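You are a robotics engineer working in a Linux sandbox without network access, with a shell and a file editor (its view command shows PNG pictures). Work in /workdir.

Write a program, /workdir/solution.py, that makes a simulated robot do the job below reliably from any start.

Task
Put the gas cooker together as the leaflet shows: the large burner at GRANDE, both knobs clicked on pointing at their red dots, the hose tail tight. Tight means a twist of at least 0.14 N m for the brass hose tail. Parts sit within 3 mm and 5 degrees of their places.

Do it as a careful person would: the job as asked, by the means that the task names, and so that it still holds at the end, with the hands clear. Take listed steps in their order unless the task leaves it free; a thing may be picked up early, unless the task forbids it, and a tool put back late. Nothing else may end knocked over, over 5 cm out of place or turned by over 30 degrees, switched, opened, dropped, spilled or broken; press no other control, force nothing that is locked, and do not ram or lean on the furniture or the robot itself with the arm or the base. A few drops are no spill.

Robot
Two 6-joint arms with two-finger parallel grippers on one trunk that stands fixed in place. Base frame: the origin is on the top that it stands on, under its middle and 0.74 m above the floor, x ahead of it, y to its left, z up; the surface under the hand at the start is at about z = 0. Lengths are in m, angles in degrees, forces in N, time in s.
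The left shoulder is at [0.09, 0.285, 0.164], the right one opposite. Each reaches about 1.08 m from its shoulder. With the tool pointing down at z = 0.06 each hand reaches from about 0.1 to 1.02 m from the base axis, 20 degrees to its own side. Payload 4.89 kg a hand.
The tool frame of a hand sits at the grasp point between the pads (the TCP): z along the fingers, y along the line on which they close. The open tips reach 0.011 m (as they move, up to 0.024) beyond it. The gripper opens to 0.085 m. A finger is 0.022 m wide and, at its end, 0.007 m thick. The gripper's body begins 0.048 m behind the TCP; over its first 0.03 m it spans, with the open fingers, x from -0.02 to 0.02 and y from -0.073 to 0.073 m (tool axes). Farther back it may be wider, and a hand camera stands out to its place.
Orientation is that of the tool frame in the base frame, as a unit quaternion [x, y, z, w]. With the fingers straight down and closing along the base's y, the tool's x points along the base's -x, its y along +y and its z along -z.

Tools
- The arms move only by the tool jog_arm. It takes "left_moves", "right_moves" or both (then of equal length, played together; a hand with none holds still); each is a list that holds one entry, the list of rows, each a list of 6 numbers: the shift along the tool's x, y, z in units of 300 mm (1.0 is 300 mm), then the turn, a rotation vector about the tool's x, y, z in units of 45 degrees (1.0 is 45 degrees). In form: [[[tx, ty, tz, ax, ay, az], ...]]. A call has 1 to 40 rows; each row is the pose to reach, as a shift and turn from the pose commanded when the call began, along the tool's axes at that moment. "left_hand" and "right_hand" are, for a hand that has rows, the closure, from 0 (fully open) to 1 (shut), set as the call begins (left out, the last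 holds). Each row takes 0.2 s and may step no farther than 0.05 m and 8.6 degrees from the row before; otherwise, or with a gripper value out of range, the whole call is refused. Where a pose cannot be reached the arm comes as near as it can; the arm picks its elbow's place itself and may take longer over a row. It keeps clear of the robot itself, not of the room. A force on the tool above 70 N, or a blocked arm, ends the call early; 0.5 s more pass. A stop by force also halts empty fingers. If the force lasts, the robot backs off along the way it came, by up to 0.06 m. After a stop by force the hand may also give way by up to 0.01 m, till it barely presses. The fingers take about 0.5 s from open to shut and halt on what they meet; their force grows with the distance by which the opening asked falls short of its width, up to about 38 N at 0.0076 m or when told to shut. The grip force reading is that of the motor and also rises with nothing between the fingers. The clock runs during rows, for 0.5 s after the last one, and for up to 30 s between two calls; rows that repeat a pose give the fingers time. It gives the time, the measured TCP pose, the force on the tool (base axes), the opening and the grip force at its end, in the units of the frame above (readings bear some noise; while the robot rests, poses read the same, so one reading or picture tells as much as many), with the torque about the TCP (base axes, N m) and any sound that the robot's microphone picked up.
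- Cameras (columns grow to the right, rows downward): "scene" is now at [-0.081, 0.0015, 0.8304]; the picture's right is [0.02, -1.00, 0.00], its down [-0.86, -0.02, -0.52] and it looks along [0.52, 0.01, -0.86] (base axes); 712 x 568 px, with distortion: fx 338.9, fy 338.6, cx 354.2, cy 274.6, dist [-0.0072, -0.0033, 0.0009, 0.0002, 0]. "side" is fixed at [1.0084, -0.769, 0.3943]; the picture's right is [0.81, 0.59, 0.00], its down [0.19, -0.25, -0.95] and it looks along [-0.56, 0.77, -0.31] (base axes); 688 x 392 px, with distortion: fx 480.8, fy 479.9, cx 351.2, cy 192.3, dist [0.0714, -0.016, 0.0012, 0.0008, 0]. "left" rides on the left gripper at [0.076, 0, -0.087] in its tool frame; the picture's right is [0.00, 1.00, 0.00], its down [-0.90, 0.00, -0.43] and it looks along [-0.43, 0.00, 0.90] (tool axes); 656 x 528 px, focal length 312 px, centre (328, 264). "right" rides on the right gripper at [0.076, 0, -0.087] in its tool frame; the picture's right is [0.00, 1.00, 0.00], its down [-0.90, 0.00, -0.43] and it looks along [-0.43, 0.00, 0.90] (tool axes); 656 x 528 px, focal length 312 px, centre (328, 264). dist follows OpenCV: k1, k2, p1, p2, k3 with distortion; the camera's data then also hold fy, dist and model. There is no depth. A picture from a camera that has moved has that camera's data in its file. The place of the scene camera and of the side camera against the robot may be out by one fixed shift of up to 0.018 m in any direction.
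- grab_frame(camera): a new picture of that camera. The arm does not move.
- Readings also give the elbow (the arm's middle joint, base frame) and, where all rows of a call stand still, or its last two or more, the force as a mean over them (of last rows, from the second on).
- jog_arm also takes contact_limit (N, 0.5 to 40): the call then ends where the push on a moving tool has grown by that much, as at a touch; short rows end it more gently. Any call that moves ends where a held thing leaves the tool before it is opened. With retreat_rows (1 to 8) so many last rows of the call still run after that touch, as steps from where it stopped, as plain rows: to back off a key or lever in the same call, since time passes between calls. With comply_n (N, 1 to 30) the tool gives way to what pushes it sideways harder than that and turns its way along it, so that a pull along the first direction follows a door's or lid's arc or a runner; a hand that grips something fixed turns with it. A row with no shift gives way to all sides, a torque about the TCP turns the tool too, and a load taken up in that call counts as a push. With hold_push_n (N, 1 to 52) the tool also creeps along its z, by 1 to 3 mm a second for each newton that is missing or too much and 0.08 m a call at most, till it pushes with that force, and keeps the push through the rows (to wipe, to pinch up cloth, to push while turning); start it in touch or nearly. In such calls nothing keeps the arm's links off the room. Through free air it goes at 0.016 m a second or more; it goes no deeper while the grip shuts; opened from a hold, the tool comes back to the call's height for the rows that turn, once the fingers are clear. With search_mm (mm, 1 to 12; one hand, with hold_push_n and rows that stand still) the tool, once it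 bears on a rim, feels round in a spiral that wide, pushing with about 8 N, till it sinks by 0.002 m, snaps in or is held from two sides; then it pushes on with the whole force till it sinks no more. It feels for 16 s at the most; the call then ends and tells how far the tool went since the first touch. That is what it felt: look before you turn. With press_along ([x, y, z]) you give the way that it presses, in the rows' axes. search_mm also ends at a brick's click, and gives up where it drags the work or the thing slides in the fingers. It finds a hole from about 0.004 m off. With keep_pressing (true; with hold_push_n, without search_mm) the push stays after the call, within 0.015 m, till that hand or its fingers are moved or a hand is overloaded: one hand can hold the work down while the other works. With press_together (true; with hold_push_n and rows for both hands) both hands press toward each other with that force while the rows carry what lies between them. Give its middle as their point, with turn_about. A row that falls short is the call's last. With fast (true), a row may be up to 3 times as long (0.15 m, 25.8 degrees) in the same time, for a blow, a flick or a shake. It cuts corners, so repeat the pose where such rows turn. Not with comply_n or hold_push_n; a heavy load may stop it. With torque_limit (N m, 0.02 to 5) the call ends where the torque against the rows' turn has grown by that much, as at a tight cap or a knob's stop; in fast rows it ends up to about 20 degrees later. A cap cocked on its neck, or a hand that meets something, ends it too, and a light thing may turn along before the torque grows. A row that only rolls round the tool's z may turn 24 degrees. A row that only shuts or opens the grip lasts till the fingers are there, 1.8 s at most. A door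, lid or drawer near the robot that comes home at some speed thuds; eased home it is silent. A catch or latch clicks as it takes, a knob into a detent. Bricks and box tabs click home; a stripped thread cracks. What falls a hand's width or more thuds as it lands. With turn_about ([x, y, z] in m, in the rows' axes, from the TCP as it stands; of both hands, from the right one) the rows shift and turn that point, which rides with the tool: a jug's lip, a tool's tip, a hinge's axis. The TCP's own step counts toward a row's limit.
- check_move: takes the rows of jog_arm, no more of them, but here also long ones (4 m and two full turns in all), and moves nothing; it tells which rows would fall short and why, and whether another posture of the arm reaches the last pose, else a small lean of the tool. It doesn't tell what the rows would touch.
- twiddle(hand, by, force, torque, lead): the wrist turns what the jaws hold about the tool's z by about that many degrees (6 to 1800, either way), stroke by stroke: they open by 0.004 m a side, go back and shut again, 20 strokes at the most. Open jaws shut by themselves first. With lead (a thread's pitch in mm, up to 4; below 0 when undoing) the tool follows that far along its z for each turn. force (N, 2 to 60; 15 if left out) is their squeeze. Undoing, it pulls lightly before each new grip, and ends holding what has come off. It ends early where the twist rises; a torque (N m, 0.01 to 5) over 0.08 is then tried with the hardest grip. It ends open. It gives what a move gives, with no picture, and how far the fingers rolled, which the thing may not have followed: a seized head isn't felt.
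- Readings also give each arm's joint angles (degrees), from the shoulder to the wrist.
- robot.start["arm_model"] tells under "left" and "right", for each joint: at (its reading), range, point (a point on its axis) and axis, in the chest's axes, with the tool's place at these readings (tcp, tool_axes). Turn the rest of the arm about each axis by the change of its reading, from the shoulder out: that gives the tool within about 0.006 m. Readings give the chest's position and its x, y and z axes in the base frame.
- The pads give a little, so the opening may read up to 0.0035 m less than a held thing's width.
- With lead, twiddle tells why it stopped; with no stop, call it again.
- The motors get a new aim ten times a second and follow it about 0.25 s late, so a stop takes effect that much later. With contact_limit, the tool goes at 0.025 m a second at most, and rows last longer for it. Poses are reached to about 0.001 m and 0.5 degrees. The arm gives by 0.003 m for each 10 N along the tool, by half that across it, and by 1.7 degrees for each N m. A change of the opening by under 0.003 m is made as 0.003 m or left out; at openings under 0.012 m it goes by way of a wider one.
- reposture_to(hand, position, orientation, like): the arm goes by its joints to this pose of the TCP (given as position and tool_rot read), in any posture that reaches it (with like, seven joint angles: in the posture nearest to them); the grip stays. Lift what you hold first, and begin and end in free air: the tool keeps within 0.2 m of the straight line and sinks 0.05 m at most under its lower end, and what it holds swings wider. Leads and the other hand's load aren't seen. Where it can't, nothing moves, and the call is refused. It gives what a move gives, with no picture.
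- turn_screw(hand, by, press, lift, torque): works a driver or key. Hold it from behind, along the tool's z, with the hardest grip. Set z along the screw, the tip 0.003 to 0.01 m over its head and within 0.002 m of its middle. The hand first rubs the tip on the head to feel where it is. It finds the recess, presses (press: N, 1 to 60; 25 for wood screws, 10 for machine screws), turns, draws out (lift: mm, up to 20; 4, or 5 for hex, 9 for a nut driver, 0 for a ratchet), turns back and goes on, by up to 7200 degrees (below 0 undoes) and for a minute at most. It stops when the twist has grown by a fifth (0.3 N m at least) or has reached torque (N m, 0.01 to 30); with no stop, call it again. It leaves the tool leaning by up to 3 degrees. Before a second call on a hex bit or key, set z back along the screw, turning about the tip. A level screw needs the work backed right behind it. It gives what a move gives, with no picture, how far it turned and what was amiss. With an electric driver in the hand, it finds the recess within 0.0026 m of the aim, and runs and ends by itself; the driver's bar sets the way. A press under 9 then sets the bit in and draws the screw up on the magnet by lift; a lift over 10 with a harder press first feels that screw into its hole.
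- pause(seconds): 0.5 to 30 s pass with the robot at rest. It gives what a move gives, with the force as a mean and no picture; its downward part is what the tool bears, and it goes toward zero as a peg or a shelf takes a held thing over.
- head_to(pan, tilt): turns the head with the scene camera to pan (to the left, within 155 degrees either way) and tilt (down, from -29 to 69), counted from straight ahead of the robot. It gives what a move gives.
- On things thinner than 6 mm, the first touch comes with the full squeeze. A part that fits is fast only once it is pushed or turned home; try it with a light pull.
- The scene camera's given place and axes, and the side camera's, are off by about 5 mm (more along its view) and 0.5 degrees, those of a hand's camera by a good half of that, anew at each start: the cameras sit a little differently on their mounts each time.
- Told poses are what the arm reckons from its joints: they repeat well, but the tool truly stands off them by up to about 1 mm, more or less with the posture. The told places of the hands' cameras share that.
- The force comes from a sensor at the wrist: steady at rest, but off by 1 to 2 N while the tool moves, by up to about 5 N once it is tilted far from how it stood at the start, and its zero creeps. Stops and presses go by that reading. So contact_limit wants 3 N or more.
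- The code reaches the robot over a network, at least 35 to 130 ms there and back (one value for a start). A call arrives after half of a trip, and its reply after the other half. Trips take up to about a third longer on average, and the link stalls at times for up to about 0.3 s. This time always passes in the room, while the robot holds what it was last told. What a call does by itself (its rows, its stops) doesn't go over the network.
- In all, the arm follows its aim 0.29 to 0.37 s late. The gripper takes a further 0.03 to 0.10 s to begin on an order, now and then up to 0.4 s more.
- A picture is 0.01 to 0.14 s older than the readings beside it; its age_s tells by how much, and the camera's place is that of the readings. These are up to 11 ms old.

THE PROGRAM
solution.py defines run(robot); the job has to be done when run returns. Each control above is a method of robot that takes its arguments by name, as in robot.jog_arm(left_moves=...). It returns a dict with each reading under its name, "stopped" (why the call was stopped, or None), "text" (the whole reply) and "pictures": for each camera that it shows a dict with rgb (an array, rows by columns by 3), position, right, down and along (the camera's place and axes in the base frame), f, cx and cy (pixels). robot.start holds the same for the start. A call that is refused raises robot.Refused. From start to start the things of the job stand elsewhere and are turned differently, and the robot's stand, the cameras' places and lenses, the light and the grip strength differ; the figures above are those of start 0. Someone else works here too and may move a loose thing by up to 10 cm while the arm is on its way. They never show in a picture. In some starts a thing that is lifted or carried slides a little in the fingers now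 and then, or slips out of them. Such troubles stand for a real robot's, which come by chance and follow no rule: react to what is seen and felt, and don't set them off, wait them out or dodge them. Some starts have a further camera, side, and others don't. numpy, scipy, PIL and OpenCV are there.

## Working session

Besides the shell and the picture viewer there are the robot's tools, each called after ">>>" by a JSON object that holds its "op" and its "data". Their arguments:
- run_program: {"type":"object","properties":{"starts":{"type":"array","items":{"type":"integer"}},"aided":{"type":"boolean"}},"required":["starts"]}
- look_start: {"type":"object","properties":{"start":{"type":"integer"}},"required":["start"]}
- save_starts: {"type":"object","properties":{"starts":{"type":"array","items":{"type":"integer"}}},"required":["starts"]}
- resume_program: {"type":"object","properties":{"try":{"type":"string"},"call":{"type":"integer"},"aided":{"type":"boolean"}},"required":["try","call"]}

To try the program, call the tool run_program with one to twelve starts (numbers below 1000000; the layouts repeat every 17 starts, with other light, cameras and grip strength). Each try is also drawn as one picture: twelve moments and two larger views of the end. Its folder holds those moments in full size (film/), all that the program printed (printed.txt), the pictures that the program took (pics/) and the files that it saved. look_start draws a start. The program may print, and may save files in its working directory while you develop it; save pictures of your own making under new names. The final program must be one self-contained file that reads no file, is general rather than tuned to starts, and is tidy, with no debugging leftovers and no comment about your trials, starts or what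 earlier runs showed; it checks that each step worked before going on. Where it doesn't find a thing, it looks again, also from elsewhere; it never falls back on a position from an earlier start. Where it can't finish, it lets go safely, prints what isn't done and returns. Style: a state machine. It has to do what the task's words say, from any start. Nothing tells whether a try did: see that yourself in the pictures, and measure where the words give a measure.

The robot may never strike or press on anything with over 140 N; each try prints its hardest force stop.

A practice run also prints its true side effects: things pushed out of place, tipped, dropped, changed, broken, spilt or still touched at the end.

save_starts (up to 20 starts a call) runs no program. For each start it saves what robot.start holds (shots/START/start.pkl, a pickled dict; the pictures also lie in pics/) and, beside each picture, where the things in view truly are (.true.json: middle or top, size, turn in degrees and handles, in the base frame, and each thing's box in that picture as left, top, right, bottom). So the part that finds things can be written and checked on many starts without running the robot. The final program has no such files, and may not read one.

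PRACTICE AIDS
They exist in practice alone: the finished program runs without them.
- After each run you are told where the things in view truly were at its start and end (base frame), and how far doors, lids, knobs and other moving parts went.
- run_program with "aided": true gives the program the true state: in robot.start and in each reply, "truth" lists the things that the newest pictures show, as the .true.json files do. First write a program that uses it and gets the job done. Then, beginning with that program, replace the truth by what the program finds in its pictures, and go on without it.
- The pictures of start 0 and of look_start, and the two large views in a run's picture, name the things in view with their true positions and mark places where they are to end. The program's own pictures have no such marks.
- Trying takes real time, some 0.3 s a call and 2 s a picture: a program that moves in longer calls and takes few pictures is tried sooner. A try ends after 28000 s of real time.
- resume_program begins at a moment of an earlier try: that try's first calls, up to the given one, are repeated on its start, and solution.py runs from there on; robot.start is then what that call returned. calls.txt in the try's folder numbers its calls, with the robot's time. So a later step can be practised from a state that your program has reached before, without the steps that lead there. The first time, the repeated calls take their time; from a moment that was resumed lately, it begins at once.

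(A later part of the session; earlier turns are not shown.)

```bash
cd /workdir && ls && wc -l src/*.py && ls runs | tail -20
```

```text
__pycache__
ba0.py
build.sh
cal0R.npy
dev.py
devwrap.py
ed.py
explib.py
hook_room.py
hook_t2.py
hook_tail.py
kin0.py
mount0.pkl
mount1.pkl
parts0.pkl
parts1.pkl
parts2.pkl
pics
runs
rz.py
shots
solution.py
src
start0
t1.py
t10.py
t2.py
t3.py
t4.py
t5.py
t6.py
t7.py
t8.py
t9.py
tools.py
tune.py
view
vis0.py
  177 src/1_geometry.py
  127 src/2_shapes.py
  226 src/3_vision.py
  168 src/4_arms.py
   77 src/5_parts.py
  198 src/6_scene.py
  206 src/7_motion.py
  385 src/8_task.py
 1564 total
010_start9
011_start1
012_start1
013_start1
014_start1
015_start1
016_start0
016_start1
016_start2
016_start3
016_start4
016_start5
017_start0
017_start5
018_start0
018_start14
018_start3
018_start4
018_start6
018_start8
```

```bash
cd /workdir && cat src/7_motion.py
```

```text
# ---------------------------------------------------------------- moving among the things

CAMERA_IN_TOOL = np.array([76.0, 0.0, -87.0])
APPROACH_HEIGHT = 45.0
CRUISE_HEIGHTS = (0, 110, 140, 170, 210, 260, 320, 400)
LEAFLET_OPENING = 34.0
UPPER_BALLS = len(LINK_BALLS[0]) + len(LINK_BALLS[1])
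JOINT_WEIGHTS = np.array([1.0, 1.0, 1.0, 2.0, 2.0, 1.0])


class Pilot:
    """Plans and makes the moves of one hand at a time, while the other one rests."""

    def __init__(self, link, scene):
        self.scene = scene
        self.hands = {name: Hand(link, name) for name in ("right", "left")}
        self.hand = self.hands["right"]
        self.load = None  # the part in the fingers
        self.hold = None  # its pose in the tool's frame

    def other(self, hand):
        return self.hands["left" if hand.name == "right" else "right"]

    def use(self, hand):
        """Sends the other hand to rest and goes on with this one."""
        self.hand = self.other(hand)
        if apart(self.hand.tool, self.hand.rest) > 20:
            self.travel(self.hand.rest, FULL_OPENING)
        self.hand = hand

    def risk(self, tool, opening, without=None, spare=5.0):
        """The cost of a pose of the tool for coming near to things; endless where it can't be reached."""
        posture = self.hand.posture(tool, spare)
        if posture is None:
            return np.inf
        pads, rest = (carried(tool, skin) for skin in gripper_skin(round(opening)))
        arm, other = self.hand.body(posture), self.other(self.hand)
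        other_arm = other_body(other, tuple(other.tool.ravel().round(1)))
        between = norm(arm[:, None, :3] - other_arm[:, :3], axis=2) - arm[:, 3:] - other_arm[:, 3]
        gaps = self.scene.gaps(np.r_[pads, rest], without)
        return (crowding(gaps[:len(pads)], PAD_MARGIN) + crowding(gaps[len(pads):], BODY_MARGIN)
                + crowding(self.scene.gaps(arm[:, :3], without, reach=80) - arm[:, 3], BODY_MARGIN)
                + crowding(between, ARM_MARGIN))

    def effort(self, tool):
        """How far the joints are from a pose of the tool, in degrees."""
        here, there = self.hand.posture(self.hand.tool, spare=-5), self.hand.posture(tool)
        return np.inf if there is None else norm((there - here) * JOINT_WEIGHTS)

    def raised(self, pose, height):
        """The pose lifted to a height, and drawn in toward the shoulder as far as the arm's reach requires."""
        if height <= pose[2, 3]:
            return pose
        inward = (self.hand.shoulder - pose[:3, 3])[:2]
        poses = (shift(*(share * inward), height - pose[2, 3]) @ pose for share in np.arange(0, 0.3, 0.02))
        return next((high for high in poses if self.hand.posture(high, spare=0) is not None), pose)

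    def route(self, start, goal, height):
        """The poses of the three legs of a way at some height: straight up, across by the joints, straight down."""
        top, over = self.raised(start, height), self.raised(goal, height)
        first, last = self.hand.posture(top, spare=-5), self.hand.posture(over, spare=0)
        if first is None or last is None:
            raise Trouble("a pose is out of reach")
        across = np.linspace(first, last, int(norm(last - first) / 0.6) + 2)[1:]
        return line(start, top), [self.hand.tool_at(posture) for posture in across], line(over, goal)

    def passing_risk(self, tool, opening):
        """The cost of passing through a pose of the tool, with what it holds."""
        risk = self.risk(tool, opening, self.load, spare=-5)
        if self.load:
            load = carried(tool @ self.hold, self.load.shape.hull)
            risk += crowding(self.scene.gaps(load, self.load), BODY_MARGIN + 4)
        return risk + crowding(self.scene.gaps(carried(tool, np.array([[0, 0, 20.0]])), self.load), 15) / 2

    def travel(self, goal, opening=None):
        """Rises as far as is needed, crosses over and comes down to a pose."""
        start, widest = self.hand.tool, max(self.hand.opening, opening or 0)
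        at_ends = max(self.passing_risk(pose, widest) for pose in (start, goal))
        plans = []
        for height in CRUISE_HEIGHTS:
            up, across, down = legs = self.route(start, goal, height)
            risk = max(self.passing_risk(pose, widest) for pose in up[3::3] + across[::-3] + down[:-3:3])
            plans.append((risk + height / 100, legs))
            if risk < 0.5:
                break
        cost, (up, across, down) = min(plans, key=lambda plan: plan[0])
        if not cost < min(at_ends, 30) + 14:
            raise Trouble("there is no free way to a pose")
        for leg, leg_opening in ((up, None), (across, opening), (down, None)):
            self.hand.follow(leg, leg_opening)
        self.hand.settle(goal, tolerance=2.5)

    def look_at(self, point, distance, slant=0.0, yaws=range(0, 360, 30)):
        """Takes a picture of a point from a distance, as nearly at a slant to the vertical as the things allow."""
        options = []
        for yaw, tilt in itertools.product(yaws, (-14, -2, 11, 24, 37)):
            attitude = turn(z=yaw) @ DOWN @ turn(y=tilt)
            sight = carried(turn(y=-11), np.array([0, 0, distance]))
            tool = shift(*(point - carried(attitude, CAMERA_IN_TOOL + sight))) @ attitude
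            hidden = 10 * (self.scene.gaps(np.linspace(carried(tool, CAMERA_IN_TOOL), point, 30)[:22]).min() < 5)
            options.append((((11 - tilt - slant) / 12) ** 2 + self.effort(tool) / 100 + hidden, tool))
        cost, tool = cheapest(options, lambda tool, _: self.risk(shift(z=-12) @ tool, FULL_OPENING, self.load))
        if cost > 40:
            raise Trouble("there is no pose to look from")
        self.travel(tool, None if self.load else FULL_OPENING)
        return self.hand.look()

    def choose_setting(self, part, hold, opening):
        """The cost and the pose of the tool for setting a part, held so, into its place."""
        seat = self.scene.seat_of(part)
        goals = [seat @ turn(z=yaw) @ inv(hold) for yaw in range(0, 360, part.shape.period or 30)]

        def risk(goal, _):
            return (self.risk(goal, opening, part) + self.risk(shift(z=part.entry + APPROACH_HEIGHT) @ goal, opening, part)
                    + 3 * (self.hand.posture(goal, spare=100 if part.shape is TAIL else 15) is None))

        return cheapest([(self.effort(goal) / 150, goal) for goal in goals], risk)

    def choose_grip(self, part, haste):
        """The grip that keeps best clear of things, both where the part lies and where it goes."""
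        def risk(grip, bound):
            tool = part.pose @ grip.pose
            cost = self.effort(tool) * haste
            cost += sum(12 for failed in part.failed_grips if norm(step_between(failed, tool)) < 25)
            for lift, opening, without in ((0, grip.opening, None), (0, grip.width, part),
                                           (APPROACH_HEIGHT / 2, grip.opening, part), (APPROACH_HEIGHT, grip.opening, part)):
                if cost < bound:
                    cost += self.risk(shift(z=lift) @ tool, opening, without) * (1 if lift == 0 else 0.5)
            return cost + (self.choose_setting(part, inv(grip.pose), grip.width + 9)[0] if cost < bound else 0)

        return cheapest([(grip.cost, grip) for grip in part.grips], risk)

    def choose_leaflet_grip(self, slide):
        """The hand, and the pose of its tool, for taking the leaflet by its upper edge and sliding it along y."""
        def risk(option, _):
            self.hand, tool = option
            poses = tool @ shift(z=-APPROACH_HEIGHT), tool, shift(y=slide) @ tool, shift(y=slide) @ tool @ shift(z=-APPROACH_HEIGHT)
            return sum(self.risk(pose, LEAFLET_OPENING, leaflet) for pose in poses)

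        leaflet, working = self.scene.leaflet, self.hand
        options = []
        for hand, along, slant, half_turn in itertools.product(self.hands.values(), range(0, 191, 10), (0, 15, -15, 30), (0, 180)):
            edge = leaflet.pose @ BOARD @ shift(BOARD_LENGTH - 12, along * hand.side, 1.5)
            tool = edge @ turn(z=slant * hand.side) @ turn(y=-90) @ turn(z=90 + half_turn) @ shift(z=-12)
            options.append((along / 100 + abs(slant) / 10, (hand, tool)))
        cost, option = cheapest(options, risk)
        self.hand = working
        if cost > 30:
            raise Trouble("there is no way to take the leaflet")
        return option


class Reach:
    """How an arm's upper links could stand when it holds a part at some pose."""

    def __init__(self, hand, part, pose):
        self.costs, bodies = [], []
        for grip in part.grips:
            posture = hand.posture(pose @ grip.pose) if grip.typical else None
            if posture is not None and hand.posture(shift(z=90) @ pose @ grip.pose) is not None:
                self.costs.append(grip.cost)
                bodies.append(hand.body(posture)[:UPPER_BALLS])
        self.balls = np.reshape(bodies, (-1, UPPER_BALLS, 4))

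    def hindrance(self, leaflet):
        """A cost for how much the leaflet would be in the arm's way."""
        gaps = leaflet.distance(self.balls[..., :3]) - self.balls[..., 3]
        return min((cost + crowding(gap, BODY_MARGIN) for cost, gap in zip(self.costs, gaps)), default=1000)


class Errand:
    """The fetching of one part: which hand can do it with the leaflet at a given pose."""

    def __init__(self, pilot, part):
        seat = pilot.scene.cooker.pose @ part.seat
        self.reaches = {hand: (Reach(hand, part, levelled(part.pose)), Reach(hand, part, seat)) for hand in pilot.hands.values()}
        self.middle = (part.pose[1, 3] + seat[1, 3]) / 2

    def best_way(self, leaflet):
        """The cost, the hand that takes the part, and whether it must pass it to the other one."""
        costs = {hand: [reach.hindrance(leaflet) for reach in reaches] for hand, reaches in self.reaches.items()}
        ways = []
        for taker, setter in itertools.product(costs, repeat=2):
            crossing = max(0, -taker.side * self.middle / 45)
            ways.append((costs[taker][0] + costs[setter][1] + crossing + 8 * (taker is not setter), taker, taker is not setter))
        return min(ways, key=lambda way: way[0])


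@functools.lru_cache(maxsize=4)
def other_body(hand, tool):
    posture = hand.posture(hand.tool, spare=-5)
    return np.r_[hand.body(posture), [[*hand.tool[:3, 3], 60]]]


def cheapest(options, further_cost):
    """The (cost, option) with the least cost, once further_cost(option, bound) is added to each."""
    best = np.inf, None
    for cost, option in sorted(options, key=lambda entry: entry[0]):
        if cost >= best[0] - 0.3:
            break
        total = cost + further_cost(option, best[0] - cost)
        if total < best[0]:
            best = total, option
    return best
```

```bash
cd /workdir && cat src/8_task.py
```

```text
# ---------------------------------------------------------------- the job

MAX_ATTEMPTS, MAX_SLIDES = 7, 8
LOOSE_LIMITS = (2.8, 3.0, 4.8, 4.8)  # of each misfit, beyond which a fitted part is set in anew
TAIL_PITCH = 1.25
TAIL_TORQUES = (0.25, 0.25, 0.25, 0.21, 0.18)  # N m; the lower ones are for a grip that slips
SEARCH_POINTS = ((500, 340), (310, 340), (480, 60), (480, 560), (230, 480), (640, 250))


class State(enum.Enum):
    SURVEY = enum.auto()
    NEXT = enum.auto()
    SLIDE = enum.auto()
    FIND = enum.auto()
    APPROACH = enum.auto()
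    TAKE = enum.auto()
    CARRY = enum.auto()
    SET = enum.auto()
    CLICK = enum.auto()
    SCREW = enum.auto()
    RELEASE = enum.auto()
    CHECK = enum.auto()
    INSPECT = enum.auto()
    RECOVER = enum.auto()
    LEAVE = enum.auto()
    END = enum.auto()


class Assembly:
    """The state machine. Each state is the method of its name, which gives the next state."""

    def __init__(self, robot):
        self.link, self.scene = Link(robot), Scene()
        self.pilot = Pilot(self.link, self.scene)
        self.part = self.grip = self.origin = None
        self.views, self.inspected = [], False
        self.leaflet_home = None  # its y at the start
        self.slide_by, self.slides, self.troubles = 0.0, 0, 0

    @property
    def hand(self):
        return self.pilot.hand

    def run(self):
        state = State.SURVEY
        while state is not State.END:
            try:
                state = getattr(self, state.name.lower())()
            except Trouble as trouble:
                print(f"{self.part.name if self.part else 'the survey'}: {trouble}")
                self.troubles += 1
                if isinstance(trouble, Dropped):
                    self.lose_load()
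                state = State.RECOVER

    # -- finding out where things are

    def survey(self):
        for hand in self.pilot.hands.values():
            self.pilot.use(hand)
            view = self.overlook()
            self.calibrate()
            self.scene.find_leaflet(view)
        self.search()
        self.scene.sort_pairs()
        self.leaflet_home = self.scene.leaflet.pose[1, 3]
        return State.NEXT

    def overlook(self):
        """Finds the cooker and the leaflet from high above."""
        for x, y in ((450, 30), (520, 60), (410, 90)):
            view = self.pilot.look_at(np.array([x, y * self.hand.side, PLATE_TOP]), 450, yaws=[0])
            if self.scene.find_cooker(view) and self.scene.find_leaflet(view):
                return view
        raise Trouble("the cooker or the leaflet is not to be seen")

    def calibrate(self):
        """Learns how the hand's camera sits on its mount, from close pictures of the cooker."""
        cooker, side = self.scene.cooker, self.hand.side
        near = side * np.sign(cooker.pose[1, 0] or 1)
        aims = [((70 * near, 20), 200, 12, -90), ((45 * near, -50), 170, 24, 0), ((0, 0), 300, -12, 45),
                ((70 * near, 30), 170, 24, 90), ((40 * near, 0), 210, 0, 160)]
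        views = [self.pilot.look_at(carried(cooker.pose, np.array([*aim, PLATE_TOP])), distance, slant,
                                    [side * (yaw + more) for more in (0, -20, 20)])
                 for aim, distance, slant, yaw in aims]
        fitted = Thing(COOKER, cooker.pose)
        refine(fitted, views, (5, 5, 0.01, 0.01, 0.01, 1), self.scene.fitted(), (14, 10, 6, 4, 2.5, 1.5, 1.5),
               mount_slack=(3, 3, 3, 0.4, 0.4, 0.4))
        if match(fitted, views) < 0.4:
            self.hand.camera.mount = np.eye(4)
            raise Trouble("the pictures of the cooker don't agree")
        self.scene.move_cooker(fitted.pose)

    def search(self):
        """Looks over the table, a stretch at a time, till no part is missing."""
        for number, (x, y) in enumerate(SEARCH_POINTS):
            for hand in (self.hand, self.pilot.other(self.hand)):
                if self.scene.missing():
                    self.pilot.use(hand)
                    point = np.array([x, y * hand.side, 0.0])
                    view = self.pilot.look_at(point, 400, yaws=[0, 30, -30, 60, -60])
                    if number == 0:
                        self.scene.find_tray(hand.side, view)
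                    self.scene.find_missing(view, point, 300)
        if self.scene.missing():
            self.scene.mistaken.clear()
            raise Trouble("not to be seen: " + ", ".join(part.name for part in self.scene.missing()))

    # -- one part after the other

    def next(self):
        """Chooses what comes next: the leaflet's next part, or whatever has to make room for it."""
        scene = self.scene
        waiting = [part for part in scene.parts if not part.fitted]
        self.part = waiting[0] if waiting else None
        self.search()
        if not waiting and not self.inspected:
            return State.INSPECT
        errands = [Errand(self.pilot, part) for part in waiting]
        self.slide_by = self.choose_slide(errands) if self.slides < MAX_SLIDES else 0
        obstacles = [thing for thing in scene.in_the_way(self.slide_by) if thing in waiting]
        if abs(self.slide_by) > 8 and not obstacles:
            return State.SLIDE
        if not waiting:
            return State.LEAVE
        self.part = (obstacles or waiting)[0]
        _, hand, passes_on = errands[waiting.index(self.part)].best_way(scene.leaflet)
        self.part.stage = scene.free_stage(self.part) if obstacles or passes_on else None
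        self.pilot.use(hand)
        return State.FIND

    def choose_slide(self, errands):
        """How far to slide the leaflet along y: out of the arms' way, and in the end back to where it stood."""
        scene = self.scene
        if not errands:
            back = self.leaflet_home - scene.leaflet.pose[1, 3]
            return back if abs(back) > 22 else 0
        if errands[0].best_way(scene.leaflet)[0] < 5:
            return 0

        def cost(slide):
            leaflet = Thing(LEAFLET, shift(y=slide) @ scene.leaflet.pose)
            obstacles = sum(6 if isinstance(thing, Part) else 1000 for thing in scene.in_the_way(slide))
            costs = [errand.best_way(leaflet)[0] for errand in errands]
            return costs[0] + sum(costs) + obstacles + abs(slide) / 40 + 4 * (slide != 0)

        return min(range(-200, 201, 10), key=cost)

    def slide(self):
        """Takes the leaflet by its upper edge and slides it along the table."""
        self.slides += 1
        leaflet = self.scene.leaflet
        hand, grip = self.pilot.choose_leaflet_grip(self.slide_by)
        self.pilot.use(hand)
        self.pilot.travel(grip @ shift(z=-APPROACH_HEIGHT), LEAFLET_OPENING)
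        hand.settle(grip @ shift(z=-APPROACH_HEIGHT))
        try:
            if hand.straight(grip, stride=4.5, contact_limit=4):
                raise Trouble("the fingers met the leaflet")
            hand.grip(0)
            start = hand.tool
            hand.straight(shift(y=self.slide_by) @ start, stride=5, contact_limit=15)
            leaflet.pose = hand.tool @ inv(start) @ leaflet.pose
        finally:
            hand.grip(LEAFLET_OPENING)
            hand.straight(hand.tool @ shift(z=-APPROACH_HEIGHT), stride=15)
        self.overlook()
        return State.NEXT

    def find(self):
        """Takes a close look at the part from above."""
        part = self.part
        view = self.pilot.look_at(part.middle, 150 + part.shape.size)
        if not self.scene.sight(part, view):
            self.scene.mistaken.append((part.shape, part.middle))
            part.pose = None
            raise Trouble("it is not where it was seen")
        self.views = [view]
        self.scene.review(view, part)
        return State.NEXT if self.scene.missing() else State.APPROACH

    def approach(self):
        """Goes to just above the part and looks once more, to see how it lies and that it has not been moved."""
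        part = self.part
        cost, self.grip = self.pilot.choose_grip(part, haste=0.005)
        for _ in range(4):
            if self.grip is None:
                raise Trouble("there is no way to take it")
            self.pilot.travel(shift(z=APPROACH_HEIGHT) @ part.pose @ self.grip.pose, self.grip.opening)
            view, expected = self.hand.look(), part.pose
            if not self.scene.sight(part, view) or apart(expected, part.pose) > 8:
                raise Trouble("it has been moved")
            self.views.append(view)
            if self.scene.measure(part, self.views) < 0.35:
                raise Trouble("the pictures of it don't agree")
            cost, self.grip = self.pilot.choose_grip(part, haste=0.1)
            if self.grip and norm(step_between(self.hand.tool, part.pose @ self.grip.pose)[3:]) < 10:
                return State.TAKE
        raise Trouble("there is no way to take it")

    def take(self):
        part, grip, hand = self.part, self.grip, self.hand
        goal = part.pose @ grip.pose
        part.failed_grips.append(goal)
        hand.settle(shift(z=APPROACH_HEIGHT - 5) @ goal, grip.opening)
        if hand.straight(goal, stride=4.5, contact_limit=5) and apart(hand.tool, goal) > 1.5:
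            raise Trouble("the fingers met something")
        hand.grip(0)
        if not max(grip.width - 3.5, 2) < hand.opening < grip.width + 2.5:
            hand.grip(grip.opening)
            raise Trouble("the fingers did not close on it")
        x, _, z = step_between(hand.tool, goal)[:3]
        self.pilot.load, self.pilot.hold, self.origin = part, shift(x, 0, z) @ inv(grip.pose), hand.tool
        hand.straight(shift(z=20) @ hand.tool, stride=8)
        part.failed_grips.pop()
        return State.CARRY

    def carry(self):
        """Brings the part over its place, a little to one side so that the camera sees both."""
        part, pilot = self.part, self.pilot
        _, goal = pilot.choose_setting(part, pilot.hold, self.grip.width + 9)
        if goal is None:
            raise Trouble("its place can't be reached")
        aside = 0 if part.shape in (DISH, SUPPORT) else -22
        pilot.travel(shift(aside * goal[0, 0], aside * goal[1, 0], part.entry + 26) @ goal)
        return State.SET

    def set(self):
        """Sees how the part lies in the fingers and where its place is, and lowers it till it bears."""
        part, pilot, hand, scene = self.part, self.pilot, self.hand, self.scene
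        self.link.sounds.clear()
        view = hand.look()
        self.see_hold(view)
        if not scene.follow_cooker([view]):
            self.count_attempt("the cooker is not where it was seen")
            self.overlook()
            return State.CARRY
        if part.base and part.stage is None and not scene.sits(part.base, [view], LOOSE_LIMITS) and not self.confirm(part.base):
            print(f"{part.base.name} has come out of its place")
            part.base.fitted, part.stage = False, scene.free_stage(part)
        if apart(view.tool, hand.tool) > 1:
            return State.CARRY
        seat = scene.seat_of(part)
        twist = yaw_of(inv(seat) @ part.pose)
        goal = seat @ turn(z=twist - (wrapped(twist, part.shape.period) if part.shape.period else 0)) @ inv(pilot.hold)
        hand.settle(shift(z=part.entry + 4) @ goal, stride=12)
        hand.straight(shift(z=-2.5) @ goal, stride=2.5, contact_limit=5)
        fastening = {KNOB: State.CLICK, TAIL: State.SCREW}.get(part.shape) if part.stage is None else None
        allowed = {State.CLICK: 4.0, State.SCREW: 6.8}.get(fastening, 2.5)
        if self.height_left() > allowed:
            hand.press(8, search_mm=3)
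        if self.height_left() > allowed:
            hand.straight(shift(z=part.entry + 15) @ hand.tool, stride=8)
            self.count_attempt("it does not go into its place")
            return State.CARRY
        return fastening or State.RELEASE

    def count_attempt(self, what):
        """Notes that a step has to be made again; every third time the part is laid down for a fresh start."""
        self.part.attempts += 1
        if self.part.attempts % 3 == 0:
            raise Trouble(what)
        print(f"{self.part.name}: {what}")

    def see_hold(self, view):
        """Measures the part's pose in the fingers, where it may have slid or swung."""
        part, pilot, tool = self.part, self.pilot, self.hand.tool
        pads = tool @ shift(z=tip_reach(self.hand.opening) - 4)
        expected = tool @ pilot.hold
        score, best = best_fit([Thing(part.shape, expected)], [view], (0.2, 0.1, 0.2, 0.1, 0.5, 0.1), (), (2.5, 1.5), pads)
        slips = [Thing(part.shape, pads @ shift(x, 0, z) @ turn(y=swing) @ inv(pads) @ expected)
                 for x, z, swing in itertools.product((0, -3, 3), (0, 3, 6), (0, -8, 8))]
        slip_score, slipped = best_fit(slips, [view], (1.5, 0.3, 1.5, 0.5, 3, 0.5), (), (5, 3, 1.5), pads)
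        if slip_score > 1.25 * score + 0.03:
            score, best = slip_score, slipped
        if score < 0.12:
            raise Trouble("it is not seen in the fingers")
        part.pose, pilot.hold = best.pose, inv(tool) @ best.pose

    def height_left(self):
        self.part.pose = self.hand.tool @ self.pilot.hold
        return self.scene.misfit(self.part)[1]

    def click(self):
        """Pushes a knob down its spindle, harder and harder, till it snaps home."""
        for force in (20, 32, 42, 52):
            self.hand.press(force)
            if any("snap" in sound or "click" in sound for sound in self.link.sounds):
                return State.RELEASE
        raise Trouble("it did not click")

    def screw(self):
        """Screws the hose tail on till it is tight."""
        for torque in TAIL_TORQUES:
            reply = self.link.call("twiddle", hand=self.hand.name, by=1800, lead=TAIL_PITCH, torque=torque)
            if "rose to the torque asked for" in reply["text"]:
                return State.RELEASE
        raise Trouble("it does not get tight")

    def release(self):
        part, hand = self.part, self.hand
        self.height_left()
        self.pilot.load = None
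        hand.grip(self.grip.width + 10)
        hand.straight(shift(z=APPROACH_HEIGHT) @ hand.tool, stride=12)
        return State.CHECK

    def check(self):
        """Sees that the part sits in its place."""
        part, scene = self.part, self.scene
        self.hand.grip(FULL_OPENING)
        views = [self.hand.look()]
        if not ((scene.follow_cooker(views) and scene.sits(part, views)) or self.confirm(part)):
            raise Trouble("it does not sit in its place")
        part.fitted, part.stage, self.inspected = part.stage is None, None, False
        return State.NEXT

    def confirm(self, part):
        """Finds the cooker anew and looks at a part's place from two sides. Tells whether it sits there."""
        self.overlook()
        seat, side = self.scene.seat_of(part), self.hand.side
        views = [self.pilot.look_at(seat[:3, 3], 170 + part.shape.size, 12, [side * (yaw + more) for more in (0, -25, 25)])
                 for yaw in (-40, 70)]
        self.scene.follow_cooker(views)
        return self.scene.sits(part, views, LOOSE_LIMITS)

    def inspect(self):
        """Looks over the finished cooker, for parts that have been shifted since they were set."""
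        scene = self.scene
        views = [self.pilot.look_at(carried(scene.cooker.pose, np.array([x, y, PLATE_TOP])), 260, 6)
                 for x, y in ((95, 50), (0, -50), (-90, 20))]
        scene.follow_cooker(views)
        covered = [part.base for part in scene.parts]
        for part in scene.parts:
            if part not in covered and not (scene.sits(part, views, LOOSE_LIMITS) or self.confirm(part)):
                print(f"{part.name} has come out of its place")
                part.fitted, part.attempts = False, part.attempts + 2
        self.inspected = True
        return State.NEXT

    # -- when something goes wrong, and at the end

    def lose_load(self):
        if self.pilot.load:
            x, y = (self.hand.tool @ self.pilot.hold)[:2, 3]
            self.part.pose = shift(*self.scene.places(np.array([x, y]), 1, 1)[0])
        self.pilot.load = None

    def put_back(self):
        """Sets the held part down where it was taken from."""
        hand = self.hand
        self.pilot.travel(shift(z=30) @ self.origin)
        hand.straight(shift(z=-1) @ self.origin, stride=4, contact_limit=4)
        self.part.pose = hand.tool @ self.pilot.hold
        self.pilot.load = None
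        hand.grip(self.grip.opening)

    def recover(self):
        if self.part:
            self.part.attempts += 1
        if self.troubles > 40 or (self.part and self.part.attempts > MAX_ATTEMPTS) or (
                self.leaflet_home is None and self.troubles > 3):
            return State.LEAVE
        if self.pilot.load:
            self.put_back()
        if self.hand.tool[2, 3] < 160:
            self.hand.straight(shift(z=APPROACH_HEIGHT) @ self.hand.tool, stride=15)
        return State.SURVEY if self.leaflet_home is None else State.NEXT

    def leave(self):
        """Lets go, takes the hands away and tells what is not done."""
        for action in (self.put_back if self.pilot.load else None, lambda: self.pilot.use(self.pilot.other(self.hand))):
            try:
                if action:
                    action()
            except Trouble as trouble:
                print(f"while leaving: {trouble}")
        undone = [part.name for part in self.scene.parts if not part.fitted]
        print("Not done: " + ", ".join(undone) if undone else "The cooker is put together.")
        return State.END


def run(robot):
    Assembly(robot).run()
```

```bash
cd /workdir && cat src/1_geometry.py src/2_shapes.py
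```

```text
"""Put the two-burner gas cooker together in the order of its leaflet.

Lengths are in mm and angles in degrees, except where they pass to or from the robot.
A pose is a 4 x 4 matrix. A part's own frame has z along its axis and its origin at its foot.
"""
import enum
import functools
import itertools
from dataclasses import dataclass, field

import cv2
import numpy as np
from numpy.linalg import inv, norm
from scipy.spatial.transform import Rotation


# ---------------------------------------------------------------- poses and solids

def shift(x=0.0, y=0.0, z=0.0):
    pose = np.eye(4)
    pose[:3, 3] = x, y, z
    return pose


def turn(x=0.0, y=0.0, z=0.0):
    """A turn by the rotation vector (x, y, z)."""
    pose = np.eye(4)
    pose[:3, :3] = cv2.Rodrigues(np.radians([x, y, z]))[0]
    return pose


def step(six):
    return shift(*six[:3]) @ turn(*six[3:])


def step_between(start, end):
    """The shift and rotation vector that lead from one pose to another, in the axes of the first."""
    change = inv(start) @ end
    return np.r_[change[:3, 3], Rotation.from_matrix(change[:3, :3]).as_rotvec(degrees=True)]


def line(start, end, spacing=8.0):
    """Poses in close steps on the straight way from one pose to another."""
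    change = step_between(start, end)
    count = int(np.ceil(max(norm(change[:3]) / spacing, norm(change[3:]) / 2) - 0.001))
    return [start @ step(change * k / count) for k in range(1, count + 1)]


def carried(pose, points):
    return points @ pose[:3, :3].T + pose[:3, 3]


def yaw_of(pose):
    return np.degrees(np.arctan2(pose[1, 0] - pose[0, 1], pose[0, 0] + pose[1, 1]))


def tilt_of(pose):
    return np.degrees(np.arccos(np.clip(pose[2, 2], -1, 1)))


def levelled(pose):
    return shift(*pose[:3, 3]) @ turn(z=yaw_of(pose))


def apart(first, second):
    return norm(first[:3, 3] - second[:3, 3])


def wrapped(angle, period=360):
    return (angle + period / 2) % period - period / 2


class Box:
    """A box between the given limits along the axes of a pose."""

    def __init__(self, x, y, z, pose=np.eye(4)):
        limits = np.sort(np.array([x, y, z], float))
        self.half = (limits[:, 1] - limits[:, 0]) / 2
        self.pose = pose @ shift(*limits.mean(1))
        self.inward = inv(self.pose)

    def distance(self, points):
        over = np.abs(carried(self.inward, points)) - self.half
        x, y, z = np.moveaxis(over, -1, 0)
        outside = np.maximum(x, 0) ** 2 + np.maximum(y, 0) ** 2 + np.maximum(z, 0) ** 2
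        return np.sqrt(outside) + np.minimum(np.maximum(np.maximum(x, y), z), 0)

    def skin(self, spacing):
        """Points all over the surface."""
        axes = [np.linspace(-half, half, int(np.ceil(2 * half / spacing)) + 1) for half in self.half]
        points = np.array(list(itertools.product(*axes)))
        return carried(self.pose, points[np.isclose(np.abs(points), self.half).any(1)])


class Lathe:
    """A solid of revolution about an upright axis, given by its outline of (radius, height) corners."""

    CELL = 0.125
    MARGIN = 8.0

    def __init__(self, outline, at=(0, 0)):
        outline = np.array(outline, float)
        self.at = at
        self.low = np.array([-self.MARGIN, outline[:, 1].min() - self.MARGIN])
        self.high = outline.max(0) + self.MARGIN
        outline[outline[:, 0] == 0, 0] = -self.MARGIN
        filled = np.zeros(((self.high - self.low) / self.CELL).astype(int)[::-1] + 2, np.uint8)
        cv2.fillPoly(filled, [np.round((outline - self.low) / self.CELL).astype(np.int32)], 1)
        outside, inside = (cv2.distanceTransform(mask, cv2.DIST_L2, 0) for mask in (1 - filled, filled))
        self.table = (outside - np.maximum(inside - 1, 0)) * self.CELL

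    def distance(self, points):
        r, z = np.hypot(points[..., 0] - self.at[0], points[..., 1] - self.at[1]), points[..., 2]
        near_r, near_z = np.minimum(r, self.high[0]), np.clip(z, self.low[1], self.high[1])
        rows = ((near_z - self.low[1]) / self.CELL + 0.5).astype(int)
        columns = ((near_r - self.low[0]) / self.CELL + 0.5).astype(int)
        return self.table[rows, columns] + np.hypot(r - near_r, z - near_z)


def circle(r, z, at=(0, 0), spacing=2.5):
    """Edge points of a level circle, each row a place and a direction."""
    angle = np.linspace(0, 2 * np.pi, int(np.clip(2 * np.pi * r / spacing, 16, 80)), endpoint=False)
    cos, sin, zero = np.cos(angle), np.sin(angle), 0 * angle
    return np.c_[at[0] + r * cos, at[1] + r * sin, z + zero, -sin, cos, zero]


def segment(start, end, spacing=2.5):
    """Edge points of a straight line, each row a place and a direction."""
    start, end = np.array(start, float), np.array(end, float)
    count = max(2, round(norm(end - start) / spacing))
    places = start + (end - start) * (np.arange(count)[:, None] + 0.5) / count
    return np.c_[places, np.tile((end - start) / norm(end - start), (count, 1))]


def frame(x, y, z, spacing=2.5, corner=0.0):
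    """Edge points of a level rectangle, without its corners."""
    lengthwise = [segment((x[0] + corner, side, z), (x[1] - corner, side, z), spacing) for side in y]
    crosswise = [segment((side, y[0] + corner, z), (side, y[1] - corner, z), spacing) for side in x]
    return np.vstack(lengthwise + crosswise)


def moved(pose, edges):
    return np.c_[carried(pose, edges[:, :3]), edges[:, 3:] @ pose[:3, :3].T]


def dots(r, z, count=8, at=(0, 0)):
    angle = np.linspace(0, 2 * np.pi, count, endpoint=False)
    return np.c_[at[0] + r * np.cos(angle), at[1] + r * np.sin(angle), z + 0 * angle]


class Shape:
    """What a kind of thing fills (solids) and how it looks (edges, and spots of known colours).

    The outline holds rounded edges, which show only against the background.
    """

    def __init__(self, solids, edges=(), spots=(), period=0, outline=np.empty((0, 6))):
        self.solids = solids
        self.edges = np.vstack([outline, *edges])
        self.rounded = np.arange(len(self.edges)) < len(outline)
        self.spots = [(colour, np.array(points, float)) for colour, points in spots]
        self.period = period  # the least turn about z that shows no change; 0 for a round thing
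        self.size = norm(self.edges[:, :3], axis=1).max(initial=0)
        self.hull = np.r_[self.edges[::2, :3], np.zeros((1, 3))]

    def distance(self, points):
        return np.min([solid.distance(points) for solid in self.solids], axis=0)


@dataclass(eq=False)
class Thing:
    shape: Shape
    pose: np.ndarray = None

    def distance(self, points):
        return self.shape.distance(carried(inv(self.pose), points))


# ---------------------------------------------------------------- the things of the job

PLATE_TOP = 66.0
TRAY_FLOOR = 4.0
GRANDE, CHICO = -1, 1  # the side of the cooker's x on which each burner lies
SOCKET = {side: (88.0 * side, 26.0) for side in (GRANDE, CHICO)}
SPINDLE = {side: (45.0 * side, -82.0) for side in (GRANDE, CHICO)}
RED_DOT = {side: (45.0 * side, -59.1) for side in (GRANDE, CHICO)}
INLET = (130.0, 134.0)
BOARD = shift(z=3) @ turn(y=-120)  # the leaflet's board: x runs up its slope, z into it
BOARD_LENGTH = 302.0
QUARTERS = [turn(z=angle) for angle in (45, 135, 225, 315)]


def cooker_shape():
    solids = [Box((-180, 180), (-110, 110), (0, 59.5)), Box((-174, 174), (-104, 104), (0, PLATE_TOP)),
              Box((125, 135), (110, 139), (30, 60)),
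              Lathe([(0, 60), (9.5, 60), (9.5, 67.4), (6, 68), (6, 76), (4.9, 78), (0, 78)], INLET)]
    edges = [circle(9.45, 67.4, INLET, 1.5), circle(6, 76, INLET, 1.5), circle(4.9, 78, INLET, 1.5)]
    for side, bore in ((GRANDE, 13.95), (CHICO, 10.95)):
        solids.append(Lathe([(bore - 1.55, 60), (19, 60), (19, 73.2), (18.3, 74), (bore, 74),
                             (bore - 1.55, 72.3)], SOCKET[side]))
        solids.append(Lathe([(0, 60), (3, 60), (3, 77.9), (2, 79.3), (0, 79.3)], SPINDLE[side]))
        edges += [circle(19, 73.2, SOCKET[side]), circle(bore, 74, SOCKET[side]),
                  circle(bore - 1.55, 72.3, SOCKET[side]), circle(2.93, 66.4, SOCKET[side]),
                  circle(2.86, 66.2, RED_DOT[side]), circle(2.94, 77.9, SPINDLE[side])]
    spots = [("white", list(itertools.product((-165, -110, 0, 110, 165), (-95, -45, 95), [PLATE_TOP]))),
             ("brass", dots(6.5, 68, 6, INLET))]
    return Shape(solids, edges, spots, period=360, outline=frame((-180, 180), (-110, 110), 59.7, spacing=7, corner=14))


def tray_shape():
    solids = [Box((-165, 165), (-115, 115), (0, TRAY_FLOOR))]
    for side in (-1, 1):
        solids += [Box((-165, 165), (111 * side, 115 * side), (0, 13)),
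                   Box((161 * side, 165 * side), (-115, 115), (0, 13))]
    spots = [("teal", frame((-155, 155), (-105, 105), TRAY_FLOOR, spacing=45)[:, :3])]
    return Shape(solids, [frame((-165, 165), (-115, 115), 12, spacing=7, corner=12)], spots, period=180)


def leaflet_shape():
    """The leaning board on its stand, facing along x, with the origin under the middle of its lower edge."""
    solids = [Box((0, BOARD_LENGTH), (-210, 210), (0, 3), BOARD), Box((-193, 0), (-210, 210), (0, 3))]
    outline = frame((0, BOARD_LENGTH), (-211, 211), 0, spacing=8)
    margin = frame((3, BOARD_LENGTH - 3), (-207, 207), 0, spacing=30)[:, :3]
    return Shape(solids, [moved(BOARD, outline)], [("white", carried(BOARD, margin))], period=360)


def dish_shape():
    outline = [(19.7, 0), (49, 0), (52, 3), (52, 12), (49, 12), (49, 5), (46, 2), (19.7, 2)]
    edges = [circle(52.05, 11.9), circle(48.95, 11.9), circle(45.85, 2), circle(19.7, 1.8)]
    return Shape([Lathe(outline)], edges, [("steel", np.r_[dots(27, 2), dots(42, 2)])])


def head_shape(r):
    outline = [(0, 0), (r * 0.45, 0), (r * 0.45, 7), (r, 12), (r, 23), (r - 4, 23), (r - 5, 22), (r - 5, 16), (0, 16)]
    edges = [circle(r, 23), circle(r - 4, 23), circle(r - 5.1, 21.9), circle(r, 11.8)]
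    return Shape([Lathe(outline)], edges, [("steel", np.r_[dots(r - 2.5, 23), dots(r - 8, 19)])])


def ring_shape(r):
    outline = [(r - 10, 0), (r - 5.5, 0), (r - 5.5, 6), (r, 6), (r, 14.2), (r - 1, 15), (r - 9, 15),
               (r - 10.1, 13.6)]
    edges = [circle(r, 14.2), circle(r - 9, 15), circle(r - 10.1, 13.6), circle(r, 6.1)]
    return Shape([Lathe(outline)], edges, [("brass", dots(r - 4.5, 15, 12))])


def cap_shape(r):
    outline = [(0, 0), (r - 11.5, 0), (r - 11.5, 6), (r, 6), (r, 12.2), (r * 0.6, 13.4), (0, 14)]
    edges = [circle(r, 12.25), circle(r, 5.85)]
    return Shape([Lathe(outline)], edges, [("black", np.r_[dots(r - 4, 13, 12), dots(r * 0.4, 14, 6)])])


def support_shape():
    """The pan support, turned as it stands on the cooker: its arms lie on the diagonals."""
    solids = [Lathe([(53.5, 0), (60, 0), (60, 7), (53.5, 7)])]
    edges = [circle(59.6, 6.8), circle(53.55, 6.6), circle(60, 0), circle(53.45, 1.5)]
    spots = [dots(56.7, 7, 16)]
    for quarter in QUARTERS:
        solids += [Box((54, 63), (-2.5, 2.5), (0, 46), quarter), Box((30, 70), (-2.3, 2.3), (45, 53), quarter)]
        edges += [moved(quarter, segment((32, y, z), (68, y, z))) for y in (-2.5, 2.5) for z in (45.2, 52.8)]
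        spots.append(carried(quarter, segment((32, 0, 53), (68, 0, 53), 9)[:, :3]))
    return Shape(solids, edges, [("black", np.vstack(spots))], period=90)


def knob_shape():
    """The knob, with its white mark toward +y."""
    solids = [Lathe([(0, 0), (16, 0), (16, 7), (7, 10), (0, 10)]), Box((-6, 6), (-15, 15), (0, 21))]
    edges = [circle(16, 7.05), circle(15.9, 0.3), frame((-5.95, 5.95), (-15, 15), 21, 2, corner=1.5),
             frame((-1.5, 1.5), (2.7, 14.6), 22.05, 1.5)]
    spots = [("black", np.r_[dots(11, 9, 2), [(0, -5, 22), (0, -10, 22)]]),
             ("bright", [(0, y, 22) for y in (5, 8, 11)])]
    return Shape(solids, edges, spots, period=360)


def tail_shape():
    outline = [(0, 0), (11.4, 0), (11.3, 12.4), (4.5, 16), (4.8, 32), (4, 37.5), (0, 37.5)]
    edges = [circle(11.4, 0, spacing=2), circle(11.2, 12.45, spacing=2), circle(4.05, 37.5, spacing=1),
             circle(2.43, 37.6, spacing=1)]
    return Shape([Lathe(outline)], edges, [("brass", np.r_[dots(8, 14.5), dots(3.3, 37.5, 4)])])


COOKER, TRAY, LEAFLET = cooker_shape(), tray_shape(), leaflet_shape()
DISH, SUPPORT, KNOB, TAIL = dish_shape(), support_shape(), knob_shape(), tail_shape()
BURNER_RADIUS = {GRANDE: 27, CHICO: 20}
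HEAD = {side: head_shape(r) for side, r in BURNER_RADIUS.items()}
RING = {side: ring_shape(r) for side, r in BURNER_RADIUS.items()}
CAP = {side: cap_shape(r + 1) for side, r in BURNER_RADIUS.items()}
# The robot's trunk, and with a margin the wall and its key cabinet behind the right shoulder.
ROOM = Thing(Shape([Box((-130, 40), (-45, 45), (0, 950)), Box((-600, -135), (-900, -495), (0, 1200)),
                    Box((-600, -175), (-900, -425), (640, 1200))], [segment((0, 0, 0), (0, 0, 1500), 100)]), np.eye(4))


def tip_reach(opening):
    """How far the finger tips stand out beyond the tool's origin."""
    return np.sqrt(56.8 ** 2 - (37 - (85 - opening) / 2) ** 2) - 32.8


def gripper_boxes(opening):
    """Pads first, then the fingers' links and the palm, in the tool's frame."""
    tip, half = tip_reach(opening), opening / 2
    pads = [Box((-11, 11), (half * side, (half + 7.5) * side), (tip - 38, tip)) for side in (-1, 1)]
    links = [Box((-14, 14), ((half + 2) * side, (half + 18) * side), (tip - 60, tip - 30)) for side in (-1, 1)]
    knuckles = Box((-20, 20), (-43 - 0.36 * opening, 43 + 0.36 * opening), (-100, tip - 58))
    return pads + links + [knuckles]
```

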